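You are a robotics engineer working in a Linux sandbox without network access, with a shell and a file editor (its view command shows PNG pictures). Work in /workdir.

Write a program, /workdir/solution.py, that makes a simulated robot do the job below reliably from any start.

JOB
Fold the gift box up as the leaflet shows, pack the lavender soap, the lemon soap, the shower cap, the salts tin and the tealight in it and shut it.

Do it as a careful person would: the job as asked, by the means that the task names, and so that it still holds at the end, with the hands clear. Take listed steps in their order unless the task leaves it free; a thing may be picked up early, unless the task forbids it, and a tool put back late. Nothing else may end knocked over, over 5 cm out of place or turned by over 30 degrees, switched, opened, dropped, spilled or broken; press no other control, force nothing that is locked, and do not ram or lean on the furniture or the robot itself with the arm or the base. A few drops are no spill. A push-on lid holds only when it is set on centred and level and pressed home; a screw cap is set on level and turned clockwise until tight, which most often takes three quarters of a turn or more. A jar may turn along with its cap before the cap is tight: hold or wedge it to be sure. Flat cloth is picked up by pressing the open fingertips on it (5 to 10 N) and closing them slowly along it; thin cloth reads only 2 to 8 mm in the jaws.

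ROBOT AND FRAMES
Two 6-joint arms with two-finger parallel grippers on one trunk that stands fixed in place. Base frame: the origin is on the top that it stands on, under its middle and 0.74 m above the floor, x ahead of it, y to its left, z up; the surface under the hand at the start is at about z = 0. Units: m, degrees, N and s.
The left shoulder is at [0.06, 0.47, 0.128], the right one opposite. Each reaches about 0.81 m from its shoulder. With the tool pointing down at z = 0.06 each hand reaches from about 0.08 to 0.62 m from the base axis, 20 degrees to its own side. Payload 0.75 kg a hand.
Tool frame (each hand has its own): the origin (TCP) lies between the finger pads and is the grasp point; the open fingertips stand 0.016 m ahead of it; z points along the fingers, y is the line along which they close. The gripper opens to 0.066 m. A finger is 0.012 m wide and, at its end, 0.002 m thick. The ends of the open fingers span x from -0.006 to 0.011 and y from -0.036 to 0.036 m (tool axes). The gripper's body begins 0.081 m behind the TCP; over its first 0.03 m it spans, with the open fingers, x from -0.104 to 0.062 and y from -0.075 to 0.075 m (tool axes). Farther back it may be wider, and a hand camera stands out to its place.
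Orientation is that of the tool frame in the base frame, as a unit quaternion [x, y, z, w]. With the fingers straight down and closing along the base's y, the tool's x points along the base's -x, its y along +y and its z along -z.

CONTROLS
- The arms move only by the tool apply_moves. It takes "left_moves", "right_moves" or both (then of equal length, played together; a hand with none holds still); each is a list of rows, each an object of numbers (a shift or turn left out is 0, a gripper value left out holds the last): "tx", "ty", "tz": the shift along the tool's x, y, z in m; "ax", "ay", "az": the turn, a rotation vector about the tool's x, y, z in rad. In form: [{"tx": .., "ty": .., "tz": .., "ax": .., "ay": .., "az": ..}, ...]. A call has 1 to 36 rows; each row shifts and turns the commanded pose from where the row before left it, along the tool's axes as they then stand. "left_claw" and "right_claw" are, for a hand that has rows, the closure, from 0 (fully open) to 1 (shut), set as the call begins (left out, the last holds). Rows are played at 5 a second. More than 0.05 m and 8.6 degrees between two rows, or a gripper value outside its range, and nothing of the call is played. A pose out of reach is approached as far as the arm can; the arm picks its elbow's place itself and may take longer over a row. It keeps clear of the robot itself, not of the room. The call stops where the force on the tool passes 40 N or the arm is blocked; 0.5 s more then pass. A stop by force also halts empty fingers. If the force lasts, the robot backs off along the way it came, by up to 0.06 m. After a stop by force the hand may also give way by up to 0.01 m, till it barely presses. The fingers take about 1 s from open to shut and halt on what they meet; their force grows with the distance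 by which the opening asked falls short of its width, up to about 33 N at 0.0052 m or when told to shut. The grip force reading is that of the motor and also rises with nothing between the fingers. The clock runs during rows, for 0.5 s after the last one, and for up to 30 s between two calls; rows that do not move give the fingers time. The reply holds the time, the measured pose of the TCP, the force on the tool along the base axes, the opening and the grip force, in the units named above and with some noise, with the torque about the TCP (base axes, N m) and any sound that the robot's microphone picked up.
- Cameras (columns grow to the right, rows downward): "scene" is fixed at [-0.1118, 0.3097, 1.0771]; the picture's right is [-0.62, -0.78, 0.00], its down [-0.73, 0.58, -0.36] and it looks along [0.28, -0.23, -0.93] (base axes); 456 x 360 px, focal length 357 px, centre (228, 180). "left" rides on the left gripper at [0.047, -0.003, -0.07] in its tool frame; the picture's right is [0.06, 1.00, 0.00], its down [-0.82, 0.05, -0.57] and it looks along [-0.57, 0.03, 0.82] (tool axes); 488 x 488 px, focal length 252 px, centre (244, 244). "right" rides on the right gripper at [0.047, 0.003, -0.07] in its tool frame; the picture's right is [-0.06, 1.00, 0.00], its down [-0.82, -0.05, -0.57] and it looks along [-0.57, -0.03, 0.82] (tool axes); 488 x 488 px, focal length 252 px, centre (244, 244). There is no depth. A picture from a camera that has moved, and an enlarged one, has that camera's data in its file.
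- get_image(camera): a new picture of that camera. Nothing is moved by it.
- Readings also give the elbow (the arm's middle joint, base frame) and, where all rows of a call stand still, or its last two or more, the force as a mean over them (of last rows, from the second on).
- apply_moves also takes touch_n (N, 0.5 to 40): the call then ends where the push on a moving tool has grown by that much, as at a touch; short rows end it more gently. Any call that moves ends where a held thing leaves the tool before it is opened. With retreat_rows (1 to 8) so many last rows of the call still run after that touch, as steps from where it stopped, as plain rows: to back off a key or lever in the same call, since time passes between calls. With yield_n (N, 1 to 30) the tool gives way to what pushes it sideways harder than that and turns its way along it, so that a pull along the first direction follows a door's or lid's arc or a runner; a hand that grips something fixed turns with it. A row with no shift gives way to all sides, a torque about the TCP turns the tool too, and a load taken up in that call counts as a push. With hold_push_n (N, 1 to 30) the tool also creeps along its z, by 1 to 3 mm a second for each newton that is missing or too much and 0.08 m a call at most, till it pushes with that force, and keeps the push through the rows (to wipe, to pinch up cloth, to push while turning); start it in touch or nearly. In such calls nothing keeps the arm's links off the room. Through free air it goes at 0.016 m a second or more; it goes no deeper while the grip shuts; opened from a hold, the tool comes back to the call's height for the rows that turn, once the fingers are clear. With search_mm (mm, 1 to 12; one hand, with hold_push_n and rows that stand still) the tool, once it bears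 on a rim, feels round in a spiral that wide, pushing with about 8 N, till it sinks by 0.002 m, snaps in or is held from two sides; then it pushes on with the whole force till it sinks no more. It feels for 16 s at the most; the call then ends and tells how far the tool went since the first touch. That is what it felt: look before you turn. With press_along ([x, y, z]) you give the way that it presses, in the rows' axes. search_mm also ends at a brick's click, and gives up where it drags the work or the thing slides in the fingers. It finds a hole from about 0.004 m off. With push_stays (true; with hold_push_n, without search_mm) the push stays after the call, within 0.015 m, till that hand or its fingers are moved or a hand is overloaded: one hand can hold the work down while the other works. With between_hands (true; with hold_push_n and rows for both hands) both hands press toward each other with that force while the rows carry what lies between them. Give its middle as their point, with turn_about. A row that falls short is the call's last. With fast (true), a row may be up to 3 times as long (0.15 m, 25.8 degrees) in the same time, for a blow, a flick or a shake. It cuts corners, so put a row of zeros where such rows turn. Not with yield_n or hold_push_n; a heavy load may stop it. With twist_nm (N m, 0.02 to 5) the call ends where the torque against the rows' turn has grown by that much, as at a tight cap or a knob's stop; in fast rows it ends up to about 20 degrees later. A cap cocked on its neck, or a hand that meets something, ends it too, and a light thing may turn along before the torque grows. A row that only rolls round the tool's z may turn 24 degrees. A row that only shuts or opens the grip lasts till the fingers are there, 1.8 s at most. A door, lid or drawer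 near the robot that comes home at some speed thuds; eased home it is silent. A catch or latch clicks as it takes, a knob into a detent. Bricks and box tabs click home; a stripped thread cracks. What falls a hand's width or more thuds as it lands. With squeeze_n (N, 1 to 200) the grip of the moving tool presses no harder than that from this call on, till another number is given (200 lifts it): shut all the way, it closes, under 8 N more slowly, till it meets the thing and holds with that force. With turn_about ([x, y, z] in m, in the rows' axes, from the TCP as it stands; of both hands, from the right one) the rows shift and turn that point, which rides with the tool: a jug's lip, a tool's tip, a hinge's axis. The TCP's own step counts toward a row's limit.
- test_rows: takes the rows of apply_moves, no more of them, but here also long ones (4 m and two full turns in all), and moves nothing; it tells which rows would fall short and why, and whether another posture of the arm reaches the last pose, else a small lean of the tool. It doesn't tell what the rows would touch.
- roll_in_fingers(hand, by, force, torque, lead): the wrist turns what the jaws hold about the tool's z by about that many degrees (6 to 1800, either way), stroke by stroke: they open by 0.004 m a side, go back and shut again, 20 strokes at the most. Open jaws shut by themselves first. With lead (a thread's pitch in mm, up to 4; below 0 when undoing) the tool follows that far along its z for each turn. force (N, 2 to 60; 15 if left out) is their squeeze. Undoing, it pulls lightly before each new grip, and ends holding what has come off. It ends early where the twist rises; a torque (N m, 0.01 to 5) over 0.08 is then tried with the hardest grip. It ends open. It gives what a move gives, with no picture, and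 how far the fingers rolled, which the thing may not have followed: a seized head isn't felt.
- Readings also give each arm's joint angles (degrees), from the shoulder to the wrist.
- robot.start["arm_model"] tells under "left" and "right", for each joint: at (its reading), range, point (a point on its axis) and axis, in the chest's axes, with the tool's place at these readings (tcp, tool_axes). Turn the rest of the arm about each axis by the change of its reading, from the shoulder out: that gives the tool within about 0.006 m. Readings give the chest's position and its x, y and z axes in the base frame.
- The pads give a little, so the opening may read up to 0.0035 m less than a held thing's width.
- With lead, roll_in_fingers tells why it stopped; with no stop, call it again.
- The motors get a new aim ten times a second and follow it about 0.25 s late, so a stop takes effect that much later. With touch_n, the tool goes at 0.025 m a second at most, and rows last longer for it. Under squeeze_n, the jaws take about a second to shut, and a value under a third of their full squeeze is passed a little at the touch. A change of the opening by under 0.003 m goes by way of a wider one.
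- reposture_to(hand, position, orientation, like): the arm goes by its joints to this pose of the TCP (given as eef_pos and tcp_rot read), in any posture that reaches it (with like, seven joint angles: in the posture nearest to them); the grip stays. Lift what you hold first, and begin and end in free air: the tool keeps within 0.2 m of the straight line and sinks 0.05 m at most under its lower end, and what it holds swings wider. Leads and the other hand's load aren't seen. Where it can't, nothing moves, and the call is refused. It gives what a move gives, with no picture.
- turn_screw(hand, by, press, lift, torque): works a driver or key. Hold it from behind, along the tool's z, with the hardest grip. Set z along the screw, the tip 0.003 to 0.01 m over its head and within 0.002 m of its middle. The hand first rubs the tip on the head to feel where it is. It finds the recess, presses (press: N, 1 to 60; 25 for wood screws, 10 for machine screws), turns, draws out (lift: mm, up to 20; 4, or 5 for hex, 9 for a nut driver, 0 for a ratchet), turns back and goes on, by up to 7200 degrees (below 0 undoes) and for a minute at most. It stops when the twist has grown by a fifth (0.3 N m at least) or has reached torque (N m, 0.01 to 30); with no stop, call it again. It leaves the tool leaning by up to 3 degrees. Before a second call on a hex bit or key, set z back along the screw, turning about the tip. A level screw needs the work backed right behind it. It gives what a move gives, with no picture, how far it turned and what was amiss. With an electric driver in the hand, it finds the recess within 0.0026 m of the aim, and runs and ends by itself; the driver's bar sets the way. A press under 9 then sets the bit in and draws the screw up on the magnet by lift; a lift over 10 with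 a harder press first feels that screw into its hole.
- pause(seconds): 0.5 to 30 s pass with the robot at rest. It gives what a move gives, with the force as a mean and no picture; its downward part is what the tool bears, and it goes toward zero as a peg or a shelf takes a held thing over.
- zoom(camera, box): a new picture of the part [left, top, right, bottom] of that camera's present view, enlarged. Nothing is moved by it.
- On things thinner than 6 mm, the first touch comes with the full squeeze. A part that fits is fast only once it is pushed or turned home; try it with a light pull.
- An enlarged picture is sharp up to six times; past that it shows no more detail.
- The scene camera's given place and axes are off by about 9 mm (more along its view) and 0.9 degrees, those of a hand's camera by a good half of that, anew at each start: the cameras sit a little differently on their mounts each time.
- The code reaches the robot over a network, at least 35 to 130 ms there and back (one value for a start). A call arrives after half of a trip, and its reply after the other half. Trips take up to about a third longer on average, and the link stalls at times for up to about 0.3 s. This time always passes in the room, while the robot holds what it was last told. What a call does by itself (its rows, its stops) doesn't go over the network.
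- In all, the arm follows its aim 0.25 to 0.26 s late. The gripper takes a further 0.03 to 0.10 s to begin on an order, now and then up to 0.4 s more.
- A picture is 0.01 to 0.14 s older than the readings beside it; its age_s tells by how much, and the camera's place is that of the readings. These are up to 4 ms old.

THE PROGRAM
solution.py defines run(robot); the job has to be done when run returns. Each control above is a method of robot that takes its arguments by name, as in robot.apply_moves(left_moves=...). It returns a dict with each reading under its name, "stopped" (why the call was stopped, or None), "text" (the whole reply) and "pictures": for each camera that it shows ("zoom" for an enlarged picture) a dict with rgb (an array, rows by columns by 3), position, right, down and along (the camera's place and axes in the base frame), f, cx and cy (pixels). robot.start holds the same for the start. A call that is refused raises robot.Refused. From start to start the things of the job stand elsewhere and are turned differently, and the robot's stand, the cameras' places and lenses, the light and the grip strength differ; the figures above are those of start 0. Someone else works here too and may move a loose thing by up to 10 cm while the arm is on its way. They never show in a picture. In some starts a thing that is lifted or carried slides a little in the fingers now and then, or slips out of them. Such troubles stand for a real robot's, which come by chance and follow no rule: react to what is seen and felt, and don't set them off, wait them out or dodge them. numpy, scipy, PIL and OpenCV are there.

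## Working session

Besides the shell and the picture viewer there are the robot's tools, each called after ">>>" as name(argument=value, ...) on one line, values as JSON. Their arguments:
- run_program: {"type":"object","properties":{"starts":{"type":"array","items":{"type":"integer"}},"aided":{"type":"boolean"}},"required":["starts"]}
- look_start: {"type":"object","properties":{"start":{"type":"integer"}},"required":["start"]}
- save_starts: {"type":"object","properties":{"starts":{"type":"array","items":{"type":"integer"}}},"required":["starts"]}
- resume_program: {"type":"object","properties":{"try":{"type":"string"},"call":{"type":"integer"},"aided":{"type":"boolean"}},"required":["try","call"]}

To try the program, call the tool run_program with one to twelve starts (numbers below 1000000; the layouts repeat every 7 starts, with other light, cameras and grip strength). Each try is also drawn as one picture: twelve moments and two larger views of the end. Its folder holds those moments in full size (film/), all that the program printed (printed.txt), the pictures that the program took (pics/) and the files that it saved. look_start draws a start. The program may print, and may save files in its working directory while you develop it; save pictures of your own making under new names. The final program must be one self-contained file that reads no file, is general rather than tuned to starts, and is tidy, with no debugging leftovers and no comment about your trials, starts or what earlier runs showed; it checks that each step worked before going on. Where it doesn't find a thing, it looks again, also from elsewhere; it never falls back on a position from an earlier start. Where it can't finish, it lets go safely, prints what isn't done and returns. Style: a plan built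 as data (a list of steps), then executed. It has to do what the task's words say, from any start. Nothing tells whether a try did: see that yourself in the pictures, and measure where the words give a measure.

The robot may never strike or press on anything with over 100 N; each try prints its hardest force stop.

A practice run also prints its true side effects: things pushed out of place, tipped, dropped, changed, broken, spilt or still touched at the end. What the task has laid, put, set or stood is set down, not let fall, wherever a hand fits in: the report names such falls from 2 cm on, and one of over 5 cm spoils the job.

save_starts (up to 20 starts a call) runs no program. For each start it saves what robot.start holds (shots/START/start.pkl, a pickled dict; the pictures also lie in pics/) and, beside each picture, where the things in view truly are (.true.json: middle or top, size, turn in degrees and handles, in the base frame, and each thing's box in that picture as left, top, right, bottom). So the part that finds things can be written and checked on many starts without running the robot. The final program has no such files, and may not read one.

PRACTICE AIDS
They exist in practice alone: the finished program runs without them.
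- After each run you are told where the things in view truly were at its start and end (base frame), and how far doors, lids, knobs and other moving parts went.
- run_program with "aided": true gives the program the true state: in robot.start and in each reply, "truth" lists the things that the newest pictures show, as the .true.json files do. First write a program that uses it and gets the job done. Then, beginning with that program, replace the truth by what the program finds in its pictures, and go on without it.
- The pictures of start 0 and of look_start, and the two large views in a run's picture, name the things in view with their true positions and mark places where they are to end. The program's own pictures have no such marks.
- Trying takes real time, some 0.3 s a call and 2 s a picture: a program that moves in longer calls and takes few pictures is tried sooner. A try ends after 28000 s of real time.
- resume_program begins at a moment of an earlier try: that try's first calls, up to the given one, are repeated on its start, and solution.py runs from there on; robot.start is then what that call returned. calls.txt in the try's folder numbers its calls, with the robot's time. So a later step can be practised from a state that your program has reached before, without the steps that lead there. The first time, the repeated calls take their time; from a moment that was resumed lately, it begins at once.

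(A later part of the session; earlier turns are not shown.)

```bash
cd /workdir && cat sum.sh && sh sum.sh 083 2>&1 | head -120
```

```text
# summary of the newest run (or run $1)
r=${1:-$(ls runs | tail -1 | cut -d_ -f1)}
for d in runs/${r}_*; do echo "== $d $(grep PART $d/log.txt | tail -1 | cut -d' ' -f2-7) slides $(grep -c SLIDE $d/log.txt) grasps $(grep -c GRASP $d/log.txt) search $(grep -c SEARCH $d/log.txt)"
grep -e RESULT -e '!!!' $d/log.txt | sed 's/RESULT //;s/~[0-9.]*//;s/ OK//;s/ear/e/' | cut -c1-110 | uniq -c | sed 's/^ *1 //;s/^ *//' | tr '\n' '|'; echo; done
== runs/083_start0 lid tuck_lid 572 t1378 real2113 right slides 8 grasps 12 search 0
side- 82.9 83.9|!!! fold both sides up: stopped in row 6 (left hand): the force on the tool passed its limit at 47 N (the read|side+ 1.4 0.1 NOT DONE|side+ 90.7 90.7|front e- 87.3 87.0|back e- 87.8 87.9|front e+ 88.6 88.6|!!! turn the four es in: the box has moved|back e+ 88.8 88.9|front 49.5 49.4 top=50(46.0) inner=13(18.7)|front 91.9 89.5 top=81(80.3) inner=99(98.8)|wing- 98.7 97.9|wing+ 95.3 95.5|flap 66.5 64.9|back 19.5 0.0 lid=1(-0.9)|lid 27.8 29.8 back=47(90.5)|lid 90.8 93.9 back=90(87.7)|!!! The box is folded, packed and shut.|
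== runs/083_start2 back ear- tuck_ear 472 t1241 real2093 slides 9 grasps 8 search 0
side- 83.4 83.8|!!! fold both sides up: stopped in row 5 (right hand): the force on the tool passed its limit at 40 N (the rea|side+ 20.9 20.8 NOT DONE|side+ 80.6 81.3 NOT DONE|side+ 92.3 93.1|front e- 87.4 87.0|!!! turn the four es in: a pose was out of reach|back e- 179.7 -0.6 NOT DONE|!!! turn the four es in: a pose was out of reach|back e- 178.4 -0.5 NOT DONE|!!! turn the four es in: stopped in row 11 (right hand): the arm was blocked; the commanded pose is now the me|back e- 180.3 -0.5 NOT DONE|!!! turn the four es in: stopped in row 10 (right hand): the arm was blocked; the commanded pose is now the me|back e- 179.6 -0.4 NOT DONE|!!! turn the four es in: stopped in row 9 (right hand): the arm was blocked; the commanded pose is now the mea|back e- 180.3 -0.4 NOT DONE|!!! turn the four es in: stopped in row 10 (right hand): the arm was blocked; the commanded pose is now the me|back e- 179.2 -0.4 NOT DONE|!!! turn the four es in: stopped in row 11 (right hand): the arm was blocked; the commanded pose is now the me|back e- 178.5 -0.3 NOT DONE|!!! turn the four es in: stopped in row 10 (right hand): the arm was blocked; the commanded pose is now the me|back e- 178.3 -0.3 NOT DONE|!!! turn the four es in: stopped in row 9 (right hand): the arm was blocked; the commanded pose is now the mea|back e- 179.6 -0.3 NOT DONE|!!! turn the four es in: stopped in row 11 (right hand): the arm was blocked; the commanded pose is now the me|back e- 178.5 -0.3 NOT DONE|!!! turn the four es in: stopped in row 11 (right hand): the arm was blocked; the commanded pose is now the me|back e- 179.9 -0.3 NOT DONE|!!! Stopped (it did not work in 8 more tries). Not done: turn the four es in; stand the front wall up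 and roll|
== runs/083_start3 lid tuck_lid 459 t1046 real1496 left slides 3 grasps 8 search 0
side+ 87.5 88.2|side- 86.9 88.2|back e+ 88.3 87.2|front e- 87.6 87.8|back e- 87.9 87.9|front e+ 87.5 87.9|front 50.9 50.8 top=48(46.3) inner=8(10.5)|front 89.8 89.5 top=81(80.8) inner=99(98.3)|flap 66.7 64.9|wing+ 92.5 92.8|wing- 95.8 93.9|back 16.9 0.0 lid=0(-0.0)|lid 32.6 30.3 back=44(46.2)|lid 93.5 93.2 back=86(87.7)|!!! The box is folded, packed and shut.|
== runs/083_start5 lid tuck_lid 557 t1344 real1949 right slides 6 grasps 11 search 0
side- 83.1 83.7|side+ 93.1 93.5|front e- 87.5 87.4|back e- 88.4 88.6|front e+ 87.4 87.8|back e+ 87.3 87.8|front 51.1 51.3 top=47(38.9) inner=9(18.5)|front 93.0 89.6 top=81(79.8) inner=99(99.3)|wing- 100.6 98.9|!!! fold the lid's wings and flap up: stopped in row 5 (left hand): the force on the tool passed its limit at |wing+ -0.6 0.8 NOT DONE|wing+ 93.8 95.5|!!! fold the lid's wings and flap up: stopped in row 5 (right hand): the force on the tool passed its limit at|flap -0.7 -0.2 NOT DONE|flap 67.3 67.0|back 14.1 20.3 lid=0(-1.0)|lid 27.5 30.1 back=48(20.3)|lid 92.0 93.2 back=88(87.7)|!!! The box is folded, packed and shut.|
```

View /workdir/runs/083_start2/film.png

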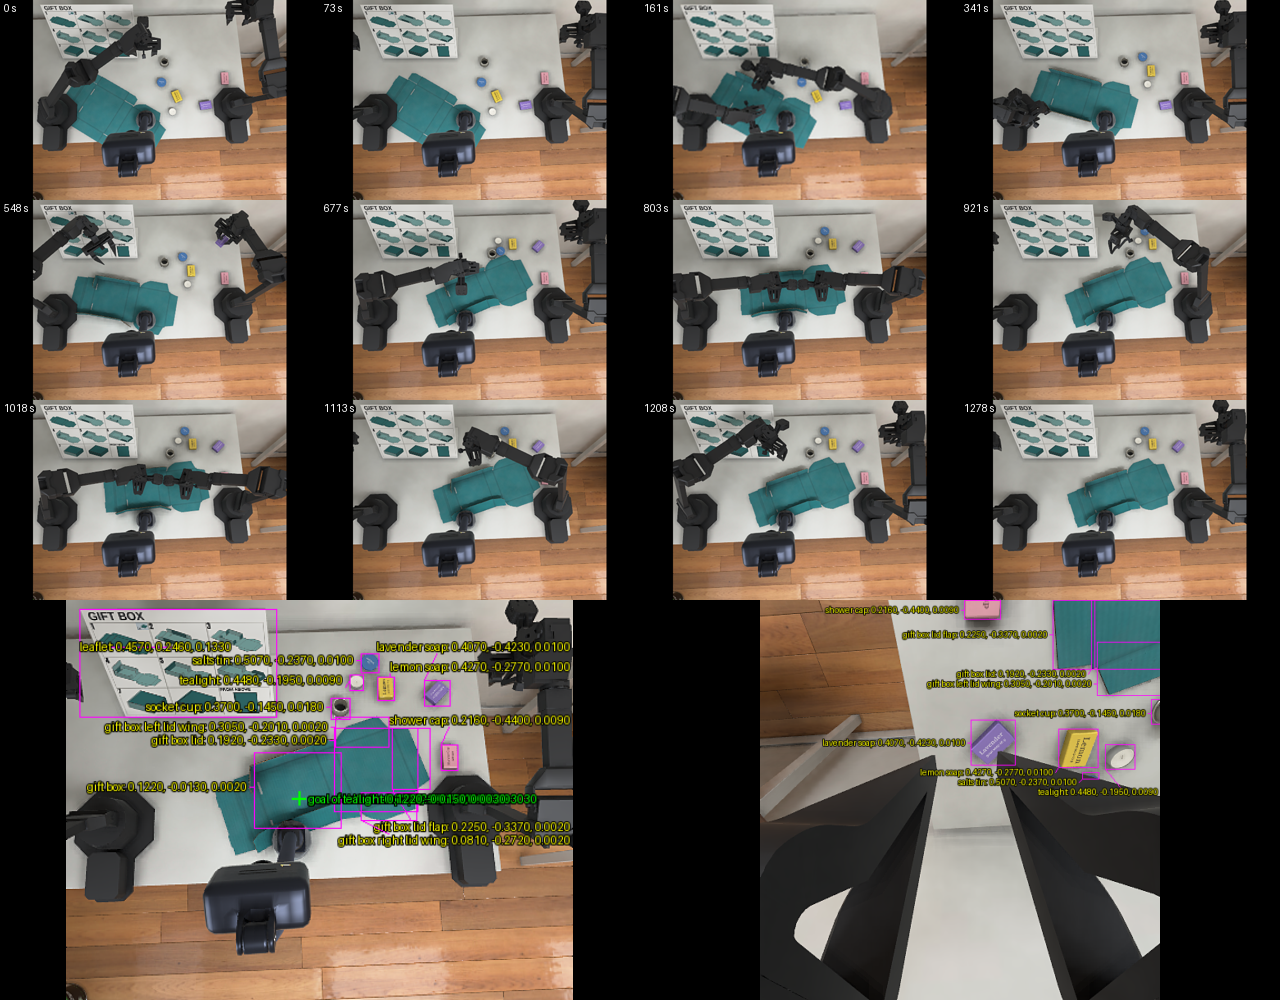

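```bash
cd /workdir && cat src/stage.py src/plan.py
```

```text
# ---------------------------------------------------------------- moving the items
def grasp_options():
    """Ways to hold an item across its short side, in the item's frame."""
    return Part([Option([aim(vec(0, 0, 0.005 + 0.0055 * sin(abs(lean))), leaning(X, lean), roll * Y)], abs(lean) / 25)
                 for lean in (0, 20, -20) for roll in (1, -1)], [OPEN], 0.075)


GRASPS, UPRIGHT = grasp_options(), slice(2)


def grasp_costs(cell, hand, item, places, width):
    """For each place of an item and each grasp: what it costs this hand among the other things."""
    costs = GRASPS.costs(cell, hand, places, 0.003)
    good = np.isfinite(costs)
    a = hand_balls((places[:, None] @ GRASPS.keys[:, 1])[good], width)
    card = apply(cell.box, card_points(cell.angles))
    card = card[card[:, 2] > 0.008]
    room = np.minimum(gap(a, cell.item_balls(item)), 2 * point_gap(a, card))
    costs[good] += np.where(room > -0.012, 150 * np.maximum(0.006 - room, 0), np.inf)
    astride = (np.abs(apply(np.linalg.inv(places), card)[..., :2]) < vec(item.size[0], width) / 2 + 0.005).all(-1).any(-1)
    return np.where(astride[:, None], np.inf, costs)


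def handiness(cell, hand, item, places):
    """For each place of an item, what it costs this hand to take it from there with upright fingers."""
    stances = places[:, None] @ item.turns
    return grasp_costs(cell, hand, item, stances.reshape(-1, 4, 4), OPEN)[:, UPRIGHT].reshape(len(places), -1).min(1)


def takers(cell, item):
    return [hand for hand in SIGN if np.isfinite(handiness(cell, hand, item, item.pose[None])[0])]


def elbow_room(cell, item, spots):
    """For each spot, how much room an item has there."""
    a = with_radii(spots[:, None] * (1, 1, 0) + 0.01 * Z, np.linalg.norm(item.rim, axis=1).max())
    return np.min([lookup(cell.ground.table, spots) - 0.04, cell.ground.gap(a) - 0.01, gap(a, cell.item_balls(item)),
                   point_gap(a, apply(cell.box, card_points(cell.angles)))]
                  + [post_gap(a, *plinth, 1) for plinth in PLINTHS], 0)


def pull(cell, item):
    """With shut fingertips on its top, draw an item that cannot be grasped where it lies to a handier place."""
    tips = pressing([item.size[2] * Z])
    shifts = np.array([length * turn(2, heading) @ X for length in (0.035, 0.06, 0.09) for heading in range(0, 360, 15)])
    rooms = np.array([elbow_room(cell, item, item.pose[:3, 3] + share * shifts) for share in (0, 0.33, 0.66, 1)])
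    shifts = shifts[rooms.min(0) > np.minimum(rooms[0], 0) - 0.004]
    places = pose(np.r_[[NONE], shifts]) @ item.pose
    card = apply(cell.box, card_points(cell.angles))
    a = hand_balls(places[:, None] @ tips.keys[:, 1], 0)
    clear = np.minimum(gap(a, cell.item_balls(item)), point_gap(a, card)) > 0
    gain = np.min([handiness(cell, hand, item, places) for hand in SIGN], 0)
    costs = np.array([np.where(clear, tips.costs(cell, hand, places, 0.004), np.inf) for hand in SIGN])
    total = costs[:, :1] + costs + gain[:, None] + 30 * np.linalg.norm(places[:, :3, 3] - item.pose[:3, 3], axis=1)[:, None]
    if not np.isfinite(total.min()):
        raise Trouble("no way to get at the " + item.name)
    h, p, t = np.unravel_index(total.argmin(), total.shape)
    hand, before, tip = list(SIGN)[h], item.pose, tips.keys[t, 1]
    hover, shift = raised(before @ tip, 0.05), places[p, :3, 3] - before[:3, 3]
    cell.travel(hand, hover, 0.045)
    cell.spot(hand, item)
    if close_to(before, item.pose, 0.015, 360) and close_to(hover, cell.arms[hand].aim, 0.02, 5):
        touch = pose(item.pose[:3, 3], before[:3, :3]) @ tip
        cell.jaws(hand, 0)
        cell.press({hand: touch})
        touch = raised(touch, (cell.arms[hand].pose - touch)[2, 3])
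        cell.go(hand, pose(shift) @ touch, 0.006, 2 * unit(shift) - 6 * Z)
        item.pose = pose(shift) @ item.pose
        cell.go(hand, raised(cell.arms[hand].aim, 0.06), 0.02)
        cell.jaws(hand, 0.045)
        cell.spot(hand, item)


def choose_grasp(cell, item, places, extra):
    """The best hand, the item's pose as it is grasped, the grasp, and the place to take it to."""
    starts = item.pose @ item.turns
    best, choice = np.inf, None
    for hand in SIGN:
        picks = grasp_costs(cell, hand, item, starts, OPEN)
        if np.isfinite(picks).any():
            rolls = [ik(hand, T[:, None] @ GRASPS.keys[:, 1])[..., 5] for T in (starts, places)]
            total = (picks[:, None] + grasp_costs(cell, hand, item, places, item.size[1] + 0.01) + extra[:, None]
                     + np.abs(rolls[0][:, None] - rolls[1]) / 600 + np.abs(rolls[0] - cell.arms[hand].q[5])[:, None] / 600)
            s, p, g = np.unravel_index(total.argmin(), total.shape)
            if total[s, p, g] < best:
                best, choice = total[s, p, g], (hand, starts[s], GRASPS.keys[g, 1], places[p])
    if choice is None:
        raise Trouble("no way to take the " + item.name)
    return choice


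def grips(cell, hand, item):
    return abs(cell.arms[hand].width - item.size[1]) < 0.007


def set_down(cell, hand, item, place, grasp):
    goal = place @ grasp
    cell.go(hand, raised(goal, 0.015), 0.02, carrying=True)
    cell.go(hand, goal, 0.005, -1.5 * Z, carrying=True)
    cell.jaws(hand, item.size[1] + 0.01)
    item.pose = place
    cell.go(hand, raised(goal, 0.065), 0.02)


def carry(cell, item, places, extra, boxed=False):
    """Take an item to the best of some places and set it down there; if that fails, put it back or find it again."""
    cell.let_up()
    for _ in range(6):
        if not takers(cell, item):
            pull(cell, item)
            continue
        hand, start, grasp, place = choose_grasp(cell, item, places, extra)
        hover, box = raised(start @ grasp, 0.06), cell.box
        cell.travel(hand, hover, OPEN)
        cell.spot(hand, item)
        start = pose(item.pose[:3, 3], (start if item.round else item.pose)[:3, :3])
        if close_to(hover, raised(start @ grasp, 0.06), 0.02, 20) and close_to(hover, cell.arms[hand].aim, 0.02, 5):
            break
    else:
        raise Trouble("the %s does not stay put" % item.name)
    cell.go(hand, raised(start @ grasp, 0.03))
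    cell.go(hand, start @ grasp, 0.01)
    cell.jaws(hand, 0, 6, squeeze_n=16)
    try:
        if not grips(cell, hand, item):
            raise Trouble("the %s is not in the fingers" % item.name)
        cell.travel(hand, raised(place @ grasp, 0.065), load=item)
        if not grips(cell, hand, item):
            raise Trouble("the %s has slipped out" % item.name)
        grasp = cell.grasp_seen(hand, item, grasp)
        if boxed and not close_to(box, cell.box, 0.025, 8):
            raise Moved("the box has moved")
        set_down(cell, hand, item, cell.box @ np.linalg.inv(box) @ place if boxed else place, grasp)
    except Trouble:
        cell.jaws(hand, 0)
        if grips(cell, hand, item):
            cell.travel(hand, raised(start @ grasp, 0.065), load=item)
            set_down(cell, hand, item, start, grasp)
        else:
            item.pose = pose(cell.arms[hand].pose[:3, 3] * (1, 1, 0))
            cell.jaws(hand, OPEN)
            cell.back_off()
            cell.search(item)
        raise
    cell.spot(hand, item)


def park(cell, item, busy, box):
    """Set an item aside, off the busy balls and well off the line along which the box gets slid."""
    spots = np.c_[GRID[::4, ::4].reshape(-1, 2), np.zeros(GRID[::4, ::4, 0].size)]
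    spots = spots[np.minimum(elbow_room(cell, item, spots), gap(with_radii(spots[:, None], 0.04), busy)) > 0.025]
    x, y, _ = apply(np.linalg.inv(box), spots).T
    extra = (20 * np.maximum(0.28 - np.hypot(x, y - np.clip(y, -0.2, 0.5)), 0)
             + 3 * np.linalg.norm(spots - item.pose[:3, 3], axis=1) + 6 * np.maximum(0.05 - spots[:, 0], 0))
    best = np.argsort(extra)[:150]
    places = pose(spots[best, None], turn(2, np.arange(0, 180, 45))).reshape(-1, 4, 4)
    carry(cell, item, places, np.repeat(extra[best], 4))


def clear_way(cell, busy, box):
    """Set aside the items that are in the way of these balls; tell whether there were any."""
    found = [item for item in cell.items.values() if not cell.holds(item) and gap(item.balls, busy) < 0.012]
    for item in sorted(found, key=lambda item: -np.linalg.norm(item.pose[:3, 3] - box[:3, 3])):
        park(cell, item, busy, box)
    return bool(found)


class Packing:
    """The job of putting an item in its place in the box, with a hand that can take it from where it lies."""

    def __init__(self, cell, load):
        self.item, self.card = cell.items[load.name], thinned(card_points(cell.angles))
        self.hands = takers(cell, self.item)
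        self.room = 0 if self.hands else 0.14
        self.hands = self.hands or [min(SIGN, key=lambda hand: np.linalg.norm(SHOULDER[hand] - self.item.pose[:3, 3]))]

    def solve(self, cell, boxes, slack=0.0):
        costs = [GRASPS.costs(cell, hand, boxes @ pose(self.item.slot), slack)[:, UPRIGHT].min(1) for hand in self.hands]
        crowding = self.room - cdist(apply(np.linalg.inv(boxes), self.item.pose[:3, 3])[:, :2], self.card[:, :2]).min(1)
        return cell.ground.card_cost(boxes, self.card, slack) + np.min(costs, 0) + 100 * np.maximum(crowding, 0), [None] * len(boxes)

    def prepare(self, cell, choice):
        return cell


def pack(cell, load):
    item = cell.items[load.name]
    carry(cell, item, cell.box @ pose(item.slot, turn(2, vec(0, 180))), np.zeros(2), True)


# ---------------------------------------------------------------- moving the box
def remoteness(a, b):
    return np.linalg.norm(a[..., :3, 3] - b[..., :3, 3], axis=-1) + np.abs((yaw_of(a) - yaw_of(b) + 180) % 360 - 180) / 300


def stations(cell):
    """Poses that the box can be slid to, the nearest first."""
    heading = 180 * round(yaw_of(cell.box) / 180)
    x, y, yaw = np.mgrid[0.08:0.42:0.012, -0.3:0.301:0.025, -45:46:7.5].reshape(3, -1)
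    boxes = flat(x, y, yaw + heading) if cell.angles["back"] < RAISED else flat(x, y, yaw_of(cell.box))[yaw == 0]
    boxes = boxes[np.isfinite(cell.ground.card_cost(boxes, thinned(card_points(cell.angles))))]
    return boxes[np.argsort(remoteness(boxes, cell.box))]


def slideway(cell, goal, vias):
    """The box's poses on a clear way to a goal, straight or by way of one other pose; None if there is none."""
    card = thinned(card_points(cell.angles))
    slack = next((s for s in (0.003, 0.01, 0.03) if np.isfinite(cell.ground.card_cost(cell.box[None], card, s)[0])), 0.08)
    detours = remoteness(vias, cell.box) + remoteness(vias, goal)
    for via in [None, *vias[np.argsort(detours)[:900:3]]]:
        way = blend(cell.box, goal, 0.012, 2.5) if via is None else \
            blend(cell.box, via, 0.012, 2.5) + blend(via, goal, 0.012, 2.5)
        if np.isfinite(cell.ground.card_cost(np.array(way), card, slack)).all():
            return np.array(way)
    return None


@functools.lru_cache(None)
def drag_options(on_lid):
    if on_lid:
        return pressing([(x, y, CARD) for y in (0.23, 0.19, 0.27) for x in (0, 0.055, -0.055)])
    return pressing([(x, y, CARD) for y in (0, -0.035, 0.045, 0.122, -0.06) for x in (0, 0.055, -0.055)])


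def choose_drag(cell, way):
    """Fingertips that lead the box as far along the way as can be: one can shift it, it takes two to turn it."""
    card = card_points(cell.angles | ({"back": 0, "lid": 0} if cell.angles["back"] < RAISED else {}))
    card = np.r_[card[card[:, 2] > 0.008], cell.contents()]
    parts = [drag_options(False), drag_options(True)]
    parts = [part.only(point_gap(part.balls, card).min(1) > 0.004) for part in parts]
    boxes = np.r_[cell.box[None], way]
    costs = {(hand, k): np.maximum.accumulate(part.costs(cell, hand, boxes, 0.002))
             for hand in SIGN for k, part in enumerate(parts)}
    teams = [[(hand, 0), (OTHER[hand], 1)] for hand in SIGN]
    if abs((yaw_of(way[-1]) - yaw_of(cell.box) + 180) % 360 - 180) < 2:
        teams += [[(hand, 0)] for hand in SIGN]
    for end in range(len(way), 0, -1):
        for team in sorted(teams, key=lambda team: sum(costs[member][end].min() + 1 for member in team)):
            picks = [(hand, parts[k], costs[hand, k][end].argmin()) for hand, k in team]
            if all(np.isfinite(costs[member][end].min()) for member in team) and (len(team) == 1 or all(
                    gap(*[part.arm(cell, hand, box, k) for hand, part, k in picks]) > 0.012 for box in boxes[:end + 1:3])):
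                return way[:end], {hand: part.keys[k, 1] for hand, part, k in picks}
    raise Trouble("no way to slide the box")


def slide(cell, way):
    """Slide the box along the way, or as far as it goes without setting the fingertips anew."""
    way, tips = choose_drag(cell, way)
    start, card = cell.box, thinned(card_points(cell.angles))
    boxes = np.r_[start[None], way]
    busy = [with_radii(apply(boxes[min(2, len(way)):], card), 0.008)] + [hand_balls(boxes @ T, 0) for T in tips.values()]
    clear_way(cell, np.concatenate([a.reshape(-1, 4) for a in busy]), way[-1])
    slope = np.tan(np.radians(cell.angles["back"]))
    cell.bring({hand: (cell.box @ raised(T, 0.035 + slope * max(T[1, 3] - HY, 0)), 0) for hand, T in tips.items()})
    cell.confirm(next(iter(tips)), start)
    cell.press({hand: cell.box @ T for hand, T in tips.items()})
    before = cell.box
    shifts = {hand: (way[-1] @ T - before @ T)[:3, 3] for hand, T in tips.items()}
    longest = max(map(np.linalg.norm, shifts.values())) + 1e-4
    pushes = {}
    for hand, shift in shifts.items():
        outward = unit(cell.arms[hand].pose[:3, 3] - SHOULDER[hand]) @ shift
        down = max(np.linalg.norm(shift) - 0.25 * outward, 0.4 * longest)
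        pushes[hand] = (12 if len(cell.contents()) else 9) * (0.6 * shift - down * Z) / longest
    steps = [T for a, b in zip([before, *way], way) for T in blend(a, b, 0.007, 1.3)]
    cell.slid(way[-1])
    try:
        cell.play({hand: [box @ T for box in [before, before] + steps] for hand, T in tips.items()}, pushes)
        cell.let_up()
    except Trouble:
        cell.back_off()
    cell.look(next(iter(tips)), True)


def best_station(cell, jobs):
    """A way to a pose of the box that suits the first job that can be done at all, and if possible the others."""
    boxes = stations(cell)
    effort = 8 * remoteness(boxes, cell.box)
    for job in jobs.values():
        costs = np.full(len(boxes), np.inf)
        for k in range(0, len(boxes), 150):
            if np.sort(costs)[7] < effort[k] + 0.3:
                break
            costs[k:k + 150] = job.solve(cell, boxes[k:k + 150])[0] + effort[k:k + 150]
        best = np.argsort(costs)[:min(40, np.isfinite(costs).sum())]
        if len(best):
            later = sum(0.5 * np.minimum(other.solve(cell, boxes[best])[0], 3)
                        for other in jobs.values() if other is not job)
            for k in best[np.argsort(costs[best] + later)][:10]:
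                way = slideway(cell, boxes[k], boxes)
                if way is not None:
                    return way
    raise Trouble("no place for the box from which to go on")


def stage(cell, step):
    """Choose a part of a step, and see to it that the box lies right for it and that no item is in the way."""
    for slides in range(7):
        jobs = step.order(cell, step.parts)
        patience = slides + 3 * (step.order is in_turn and step.parts[0] not in jobs)
        solved = {part: job.solve(cell, cell.box[None], 0.004 if patience else 0.001) for part, job in jobs.items()}
        if not solved:
            raise Trouble("it seems done already")
        part = min(solved, key=lambda part: solved[part][0][0])
        (cost,), (choice,) = solved[part]
        if cost < 3 + 2 * patience:
            return part, jobs[part].prepare(cell, choice)
        slide(cell, best_station(cell, jobs))
    raise Trouble("the box does not come to lie right")


# ---------------------------------------------------------------- the plan
class Fold:
    """Work on a crease: how far it is bent and for how many seconds, and where folds (or their sums) must come to rest."""

    def __init__(self, name, job, action, top, dwell, rest):
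        self.name, self.job, self.action, self.top, self.dwell, self.rest = name, job, action, top, dwell, rest
        self.hinges = ",".join(rest).split(",")

    def done(self, cell):
        return cell.doubt(self.name) < SURE and all(
            low < sum(cell.angles[name] for name in names.split(",")) < high for names, (low, high) in self.rest.items())

    def check(self, cell, upset):
        """Measure the outcome; a bad one, or one after a mishap, is measured afresh."""
        if upset or not self.done(cell):
            cell.expect(**{name: (cell.angles[name], 6 if name == "top" else 12) for name in self.hinges})
        cell.measure(self.name)


class Load:
    """An item that has to lie in the box."""

    def __init__(self, name):
        self.name, self.job, self.action = name, Packing, pack

    def done(self, cell):
        return cell.items[self.name].pose is not None and cell.holds(cell.items[self.name])

    def check(self, cell, upset):
        if all(map(cell.holds, cell.placed())):
            cell.take_stock()


def any_order(cell, parts):
    return {part: part.job(cell, part) for part in parts if not part.done(cell)}


def in_turn(cell, parts):
    """Only the part that follows the last one done."""
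    left = list(itertools.takewhile(lambda part: not part.done(cell), parts[::-1]))[::-1]
    return {part: Series(*[later.job(cell, later) for later in left]) for part in left[:1]}


def each(names, job, action, top, dwell, rest):
    return [Fold(name, job, action, top, dwell, {name: rest}) for name in names]


Step = collections.namedtuple("Step", "title order parts")
PLAN = [
    Step("fold both sides up", any_order, each(["side+", "side-"], flap_job, fold_flap, 157, 11, (81, 99))),
    Step("turn the four ears in", any_order,
         each(["front ear+", "front ear-"], ear_job, tuck_ear, 152, 3, (70, 98))
         + each(["back ear+", "back ear-"], ear_job, tuck_ear, 165, 6, (70, 102))),
    Step("stand the front wall up and roll it over", in_turn, [
        Fold("front", stand_job, stand_front, None, 4, {"front": (35, 110), "top,inner": (44, 220)}),
        Fold("front", roll_job, roll_front, None, 0, {"front": (82, 100), "top,inner": (160, 200)})]),
    Step("fold the lid's wings and flap up", any_order,
         each(["wing+", "wing-"], flap_job, fold_flap, 160, 7, (86, 110)) + each(["flap"], flap_job, fold_flap, 115, 4, (55, 85))),
    Step("pack the five items", any_order, [Load(row[0]) for row in ITEMS]),
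    Step("raise the back wall and shut the lid", in_turn, [
        Fold("back", back_job, crease_back, 60, 3, {"back": (12, 100), "lid": (-20, 100)}),
        Fold("lid", raise_job, raise_lid, 60, 4, {"back": (RAISED, 100), "lid": (22, 100)}),
        Fold("lid", tuck_job, tuck_lid, 112, 8, {"back": (80, 100), "lid": (85, 100)})]),
]
RETRIES = 8


def finished(cell, step):
    return all(part.done(cell) for part in (step.parts if step.order is any_order else step.parts[-1:]))


def perform(cell, step):
    """Do the parts of a step, till each is seen to be done."""
    for _ in range(len(step.parts) + RETRIES):
        part, upset = None, False
        try:
            cell.review()
            part, hands = stage(cell, step)
            part.action(hands, part)
        except Trouble as trouble:
            print("%s: %s" % (step.title, trouble))
            upset = True
            cell.back_off()
        if part:
            with contextlib.suppress(Trouble):
                part.check(cell, upset)
        cell.caution, cell.setbacks = (0.0, 0) if part and part.done(cell) else (cell.caution, cell.setbacks + 1)
        if finished(cell, step):
            return
    raise Trouble("it did not work in %d more tries" % RETRIES)


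def run(robot):
    cell, left = Cell(robot), list(PLAN)
    try:
        cell.survey()
        while left:
            perform(cell, left[0])
            left.pop(0)
        print("The box is folded, packed and shut.")
    except (Trouble, robot.Refused) as trouble:
        print("Stopped (%s). Not done: %s." % (trouble, "; ".join(step.title for step in left)))
    with contextlib.suppress(Trouble, robot.Refused):
        cell.back_off()
        cell.rest()
```

```bash
cd /workdir && cat src/cell.py src/ground.py src/item.py src/body.py
```

```text
# ---------------------------------------------------------------- the robot with its eyes
# Places of the left hand, the heading of its camera, and its lean, from which the table is looked over.
OUTLOOKS = [((0.32, 0.29, 0.315), 180, -14), ((0.22, 0.24, 0.32), -90, 0),
            ((0.15, 0.22, 0.32), 0, 0), ((0.29, 0.13, 0.315), 90, -10)]
MAST = np.r_[with_radii(MAST_FOOT + np.arange(0.04, 0.9, 0.02)[:, None] * MAST_LEAN, 0.024), [(0, 0, 0.03, 0.055)]]
FEET = np.array([(*xy, 0, radius) for xy, radius in PLINTHS])


class Cell(Motion):
    """Keeps track of the box, its folds and the items."""

    def __init__(self, robot):
        super().__init__(robot)
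        self.belief, self.free = Belief(robot.start), None
        self.items = {row[0]: Item(*row) for row in ITEMS}

    def shoot(self, camera):
        view = self.belief.view(camera, self.robot.get_image(camera=camera)["pictures"][camera])
        view.screens = np.concatenate([MAST] + [arm.balls for hand, arm in self.arms.items() if hand != camera])
        view.width = self.arms[camera].width if camera in SIGN else 0
        return view

    def screened(self, view):
        """A view as it is now believed to have been taken, without what the robot hides in it."""
        self.belief.aim(view, self.belief.x)
        view.hide(view.screens)
        if view.camera in SIGN:
            view.hide_fingers(self.belief.tool(view, self.belief.x), view.width)
        return view

    def adopt(self, belief):
        box = flat(*belief.x[BOX])
        for item in self.placed():
            if self.holds(item):
                item.pose = box @ np.linalg.inv(self.box) @ item.pose
        self.belief, self.box, self.angles = belief, box, dict(zip(HINGES, belief.x[FOLDS]))
        for hand, arm in self.arms.items():
            arm.offset = belief.x[OFFSET[hand]] + belief.x[SWAY[hand]]

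    def look_round(self, swing=0):
        """Views of the table from both hands and from above."""
        views = []
        for k, (place, heading, lean) in enumerate(OUTLOOKS):
            for hand, s in SIGN.items():
                way = turn(2, -s * (heading - swing)) @ X
                with contextlib.suppress(Trouble):
                    self.travel(hand, aim(vec(*place) * (1, -s, 1), leaning(way, lean), np.cross(Z, way), NONE), OPEN)
                views.append(self.shoot(hand))
            if k % 2 == 0:
                views.append(self.shoot("scene"))
        with contextlib.suppress(Trouble):
            self.rest()
        return [self.shoot("scene")] + views

    def survey(self):
        """Find the blank, and by it the errors of cameras and joints; then the table, the items and all else."""
        unknown = np.min([np.linalg.norm(GRID - SHOULDER[hand][:2], axis=-1) for hand in SIGN], 0) > 0.22
        for arm in self.arms.values():
            unknown &= np.linalg.norm(GRID - arm.pose[:2, 3], axis=-1) > 0.08
        self.ground, views = Ground(unknown, np.where(unknown, 0.24, -1.0)), []
        for swing in (0, 20):
            views += self.look_round(swing)
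            if self.find_blank(views):
                break
        else:
            raise Trouble("the blank is not to be found")
        views, middle = [self.screened(view) for view in views], self.box[:2, 3]
        table = map_table(views, middle)
        known = stamp(with_radii(apply(self.box, card_points(self.angles)), 0), 0.02) | stamp(FEET, 0)
        self.free = table & ~stamp(FEET, 0)
        for item in self.items.values():
            if item.hue is None:
                self.free &= depth(map_things(views, table, known, middle) < 0.055) > 0.02
            if self.find(item, views, self.free):
                known |= stamp(item.balls, 0.025)
        self.ground = Ground(table, map_things(views, table, known, middle))

    def find_blank(self, views):
        for hand in SIGN:
            self.belief.sight_fingers([view for view in views if view.camera == hand], self.arms[hand].width)
        guesses = []
        for heading in (0, 90, 180, 270):
            belief = copy.deepcopy(self.belief)
            belief.x[BOX] = seek_box(views[:1], {}, vec(0.2, 0, heading), vec(0.35, 0.45, 45), self.chance)
            guesses.append(belief.after(views[:1], self.chance))
        outcome = max(guesses, key=lambda guess: guess.score).belief.after(views[1:], self.chance, True)
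        if outcome.good:
            self.adopt(outcome.belief)
        return outcome.good

    def expect(self, **folds):
        """Tell what some folds have become: a likely angle and a spread for each."""
        for name, (angle, spread) in folds.items():
            self.belief.set(FOLD[name], angle, spread)
        self.adopt(self.belief)

    def doubt(self, *names):
        return max(self.belief.doubt[FOLD[name]] for name in names)

    def vantages(self, point, presses):
        """Hands and poses from which a point, given in the box frame, can be looked at."""
        part = Part([Option([pose(point) @ T @ pose(-0.15 * Z)]) for T, _ in presses], [OPEN], 0)
        free = point_gap(part.balls[:, 1], card_points(self.angles)) > 0.02
        return [(hand, self.box @ T) for hand in SIGN for T in part.keys[free & (part.costs(self, hand, self.box[None])[0] < 2), 1]]

    def visit(self, places):
        """Bring a hand to the first of some places that it gets to, with the other one out of the way; returns that hand."""
        for hand, place in places[:3]:
            with contextlib.suppress(Trouble):
                self.bring({OTHER[hand]: (fk(OTHER[hand], REST), None), hand: (place, OPEN)})
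                return hand
        raise Trouble("there is no place to look from")

    def peek(self, name):
        """Look at a fold from the most telling of some handy places."""
        places = self.vantages(apply(frames(self.angles)[name], COVER[name].mean(0)), PRESSES)
        views = {hand: self.belief.view(hand, self.robot.start["pictures"][hand]) for hand in SIGN}

        def promise(place):
            views[place[0]].q = ik(*place) - self.arms[place[0]].offset
            return -self.belief.promise(views[place[0]], FOLD[name])
        self.look(self.visit(sorted([places[k] for k in self.chance.permutation(len(places))[:14]], key=promise)))

    def measure(self, *names):
        """Look from one place after the other till these folds are known well."""
        for _ in range(3):
            if self.doubt(*names) > SURE:
                self.peek(max(names, key=self.doubt))

    def slid(self, box):
        """Tell that the box is being slid to this pose."""
        step = np.r_[(box - self.box)[:2, 3], yaw_of(np.linalg.inv(self.box) @ box)]
        self.belief.x[BOX] += 0.85 * step
        self.belief.blur(BOX, 0.2 * np.abs(step) + (0.004, 0.004, 2))
        self.adopt(self.belief)

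    def look(self, camera, seek=False):
        """Bring what is believed of the box up to date; where the view does not bear it out, seek the box anew."""
        self.belief.blur(BOX, (0.002, 0.002, 0.7))
        views = [self.screened(self.shoot(camera))]
        best = self.belief.after(views, self.chance, seek)
        if not best.good and camera in SIGN:
            views.insert(0, self.screened(self.shoot("scene")))
            best = self.belief.after(views, self.chance, seek)
        for spread, least in (((0.04, 0.04, 10), 0.7), ((0.12, 0.12, 25), 0.5)):
            if best.found < least * best.due:
                self.belief.blur(BOX, spread)
                anew = self.belief.after(views, self.chance, True)
                best = anew if anew.score > best.score + 25 else best
        self.adopt(best.belief)
        if best.found < 0.4 * best.due - 4:
            raise Moved("the box is not where it was")
        return self.screened(views[-1])

    def confirm(self, hand, box):
        """Before a hand goes down: make sure that the box still lies where the move was planned for."""
        self.look(hand)
        if not close_to(box, self.box, 0.02, 6):
            raise Moved("the box has moved")

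    def find(self, item, views, allowed):
        """Seek an item on the allowed cells; tell whether it was found."""
        others = self.item_balls(item)
        found, quality = seek_item(views, item, allowed & ~stamp(others, 0), self.chance)
        if quality > item.sure:
            item.pose = found
        return quality > item.sure

    def sees(self, item, view, spread):
        """Whether a view shows an item about where it is believed to be; if so its pose is put right."""
        found, quality = fit_item([view], item, item.pose, spread, self.chance)
        if quality > item.sure:
            item.pose = found
        return quality > item.sure

    def search(self, item):
        """Look for an item that is not where it was: near by from where the hands are, then all over the table."""
        if item.pose is not None:
            views = [self.screened(self.shoot(camera)) for camera in ("scene", *SIGN)]
            if self.find(item, views, self.free & stamp(item.balls, 0.1)):
                return
        for swing in (0, 20):
            if self.find(item, [self.screened(view) for view in self.look_round(swing)], self.free):
                return
        item.pose = None
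        raise Trouble("the %s is not to be found" % item.name)

    def spot(self, hand, item):
        """Make sure of an item's place with the camera of a hand that is over it."""
        view = self.screened(self.shoot(hand))
        self.belief.blur(BOX, (0.002, 0.002, 0.7))
        self.adopt(self.belief.after([view], self.chance).belief)
        if not self.sees(item, self.screened(view), (0.018, 0.018, 20, 0)):
            self.search(item)
        return view

    def take_stock(self):
        """Make sure that each item is truly to be seen where it is believed to lie."""
        view = None
        for item in self.placed():
            if view is None or not self.sees(item, view, (0.012, 0.012, 15, 0)):
                places = self.vantages(apply(np.linalg.inv(self.box), item.pose[:3, 3]), PRESSES[:4])
                places.sort(key=lambda place: np.abs(ik(*place) - self.arms[place[0]].q).max())
                view = self.spot(self.visit(places), item)

    def grasp_seen(self, hand, item, grasp):
        """How an item sits in the fingers now."""
        view = self.look(hand)
        item.pose = self.arms[hand].pose @ np.linalg.inv(grasp)
        self.sees(item, view, (0.012, 0, 0, 0.005))
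        return np.linalg.inv(item.pose) @ self.arms[hand].pose

    def review(self):
        """Check from above that the box and the loose items lie where they are believed to."""
        self.belief.loosen(FOLDS, np.where(np.abs(self.belief.x[FOLDS]) > 4, 3, 1))
        try:
            view = self.look("scene")
        except Moved:
            self.rest()
            view = self.look("scene")
        for item in self.items.values():
            if item.pose is None:
                self.search(item)
            elif not self.holds(item) and in_sight(view, item, apply(self.box, card_points(self.angles))):
                if fit_item([view], item, item.pose, (0.015, 0.015, 20, 0), self.chance)[1] < 0.5 * item.sure:
                    self.search(item)


# ---------------------------------------------------------------- the table and what stands on it
CELL, CORNER = 0.005, vec(-0.45, -0.75)
GRID = CORNER + CELL * np.stack(np.mgrid[:250, :300], -1)


def lookup(field, points, step=(CELL, CELL, 0.01)):
    n = field.ndim
    index = np.rint((points[..., :n] - np.r_[CORNER, 0][:n]) / step[:n]).astype(int)
    return field[tuple(np.clip(index[..., k], 0, field.shape[k] - 1) for k in range(n))]


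def depth(mask):
    """How far each cell lies inside a mask (below 0: outside)."""
    return CELL * (ndimage.distance_transform_edt(mask) - ndimage.distance_transform_edt(~mask))


class Ground:
    """Where the table bears, and the room around things that must not be touched."""

    def __init__(self, table, height):
        self.table = depth(table)
        solid = height[..., None] >= 0.01 * np.arange(42)
        solid[0, 0, 0] = True
        self.distance = ndimage.distance_transform_edt(~solid, sampling=(CELL, CELL, 0.01)).astype("f4")

    def gap(self, a):
        return (lookup(self.distance, a) - a[..., 3]).min(-1)

    def card_cost(self, boxes, card, slack=0.0):
        """What each box pose costs: the card keeps off things and on the table, and what is raised off the robot."""
        costs, high = [], card[:, 2] > 0.008
        for chunk in np.array_split(boxes, len(boxes) // 100 + 1):
            a = with_radii(apply(chunk, card), 0.002)
            room = np.minimum(self.gap(a), lookup(self.table, a).min(-1) + 0.07)
            cost = 20 * np.maximum(-np.min([post_gap(a, *plinth, 0.02) for plinth in PLINTHS], 0), 0)
            if high.any():
                a = a[:, high]
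                room = np.min([room, mast_gap(a, 0.02)] + [post_gap(a, SHOULDER[hand], 0.075, 1) for hand in SIGN], 0)
                cost += sum(60 * np.maximum(-post_gap(a, *plinth, 0.02), 0) for plinth in PLINTHS)
            costs.append(np.where(room > -slack, cost + 100 * np.maximum(0.012 - room, 0), np.inf))
        return np.concatenate(costs)


# ---------------------------------------------------------------- the items
class Item:
    """A thing to be packed; its pose lies under its middle, with x along its length."""

    def __init__(self, name, size, slot, hue, saturation, skirt):
        self.name, self.size, self.slot, self.round = name, vec(*size), vec(*slot, CARD), size[0] == size[1]
        self.hue, self.saturation, self.skirt = hue, saturation, skirt
        self.pose, self.sure = None, 0.6 if hue is None else 0.45
        self.turns = pose(R=turn(2, np.arange(0, 180, 15) if self.round else [0]))
        x, y, z = self.size / 2
        if self.round:
            self.normals = turn(2, np.arange(0, 360, 15)) @ X
            self.rim, self.cores = x * self.normals, (x - z) * self.normals[::3]
        else:
            edge = np.array(along_sides([(x, -y), (x, y), (-x, y), (-x, -y)], 0.008))
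            self.rim, self.normals = edge[:, :3] * (1, 1, 0), edge[:, [3, 2, 0]] * (1, -1, 0)
            self.cores = vec(*[(i * (x - z), j * (y - z), 0) for i in (-1, -0.33, 0.33, 1) for j in (-1, 1)])

    @property
    def balls(self):
        return with_radii(apply(self.pose, self.cores + self.size[2] / 2 * Z), 0.575 * self.size[2])


# name, size, place in the box, hue (None: white), saturation, how far down its sides the colour goes
ITEMS = [("shower cap", (0.068, 0.04, 0.018), (-0.048, -0.03), 341, 0.26, 0.018),
         ("lavender soap", (0.062, 0.042, 0.02), (-0.05, 0.036), 260, 0.35, 0.02),
         ("lemon soap", (0.062, 0.042, 0.02), (0.04, 0.038), 52, 0.6, 0.02),
         ("salts tin", (0.05, 0.05, 0.02), (0.014, -0.02), 215, 0.55, 0.006),
         ("tealight", (0.038, 0.038, 0.018), (0.063, -0.032), None, 0, 0)]


# ---------------------------------------------------------------- clearance
FINGER = np.array([(0.002, 0.002, 0.011, 0.006), (0, 0.006, -0.004, 0.010), (-0.003, 0.011, -0.026, 0.016),
                   (-0.016, 0.016, -0.055, 0.016), (0.016, 0.016, -0.058, 0.016)])
PALM = np.array([(0, 0.045, -0.112, 0.034), (0, -0.045, -0.112, 0.034), (0, 0, -0.118, 0.04),
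                 (-0.072, 0, -0.11, 0.035), (0.047, 0, -0.078, 0.02), (0, 0, -0.16, 0.042), (0, 0, -0.2, 0.045)])
FINGERS, HAND = 2 * len(FINGER), 2 * len(FINGER) + len(PALM)
MAST_FOOT, MAST_LEAN = vec(0.033, 0, 0), vec(-0.33, 0, 1)
PLINTHS = [((0, 0), 0.055)] + [(SHOULDER[hand][:2], 0.11) for hand in SIGN]


def with_radii(centres, radii):
    return np.concatenate([centres, np.broadcast_to(np.reshape(radii, (-1, 1)), centres.shape[:-1] + (1,))], -1)


def hand_balls(T, width):
    """Balls (x, y, z, radius) that cover a hand: the fingers first, then the palm."""
    local = np.r_[FINGER, FINGER * (1, -1, 1, 1), PALM]
    spread = np.r_[[Y] * len(FINGER), [-Y] * len(FINGER), 0 * PALM[:, :3]] * np.asarray(width)[..., None, None] / 2
    return with_radii(apply(T, local[:, :3] + spread), local[:, 3])


def balls(hand, q, width):
    """Balls that cover a whole arm."""
    points, _, T = chain(hand, q)
    shoulder, elbow, wrist = (points[..., None, k, :] for k in (1, 2, 3))
    return np.concatenate([hand_balls(T, width),
                           with_radii(wrist + np.linspace(0.2, 1, 5)[:, None] * (elbow - wrist), 0.042),
                           with_radii(elbow + np.linspace(0.25, 0.75, 3)[:, None] * (shoulder - elbow), 0.05)], -2)


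def gap(a, b):
    """For each set of balls in a, the least distance to the balls b."""
    if not len(b):
        return np.ones(a.shape[:-2])
    apart = (cdist(a.reshape(-1, 4)[:, :3], b[:, :3]) - b[:, 3]).min(1)
    return (apart.reshape(a.shape[:-1]) - a[..., 3]).min(-1)


def point_gap(a, points):
    """For each set of balls, the least distance to some points, up to 5 cm."""
    if not len(points):
        return np.ones(a.shape[:-2])
    return (np.minimum(cKDTree(points).query(a[..., :3], distance_upper_bound=0.1)[0], 0.1) - a[..., 3]).min(-1)


def post_gap(a, xy, radius, top):
    """For each set of balls, the least distance to an upright cylinder."""
    out, up = np.hypot(a[..., 0] - xy[0], a[..., 1] - xy[1]) - radius, a[..., 2] - top
    return (np.where((out > 0) & (up > 0), np.hypot(out, up), np.maximum(out, up)) - a[..., 3]).min(-1)


def mast_gap(a, radius):
    """For each set of balls, the least distance to the leaning mast of the scene camera."""
    off = a[..., :3] - MAST_FOOT - a[..., 2:3] * MAST_LEAN
    return (np.hypot(0.95 * off[..., 0], off[..., 1]) - radius - a[..., 3]).min(-1)


def table_gap(a):
    return (a[..., 2] - a[..., 3]).min(-1)


def joint_room(q):
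    """Room left to the joint limits (a degree counts as 2 mm), and till the wrist is over the shoulder."""
    wrist = 0.06 * cos(q[..., 1]) + 0.3 * sin(q[..., 1]) + 0.3 * sin(q[..., 1] + q[..., 2])
    return np.minimum(0.002 * np.minimum(q - LOW, HIGH - q).min(-1), wrist - 0.07)


def own_gap(hand, q, a):
    """Room left to the joint limits, the arm's base and the mast."""
    base = SHOULDER[hand][:2]
    return np.min([joint_room(q), mast_gap(a, 0.029), post_gap(a, (0, 0), 0.06, 0.068),
                   post_gap(a[..., :HAND, :], base, 0.12, 0.082), post_gap(a[..., :HAND, :], base, 0.08, 0.18)], 0)
```

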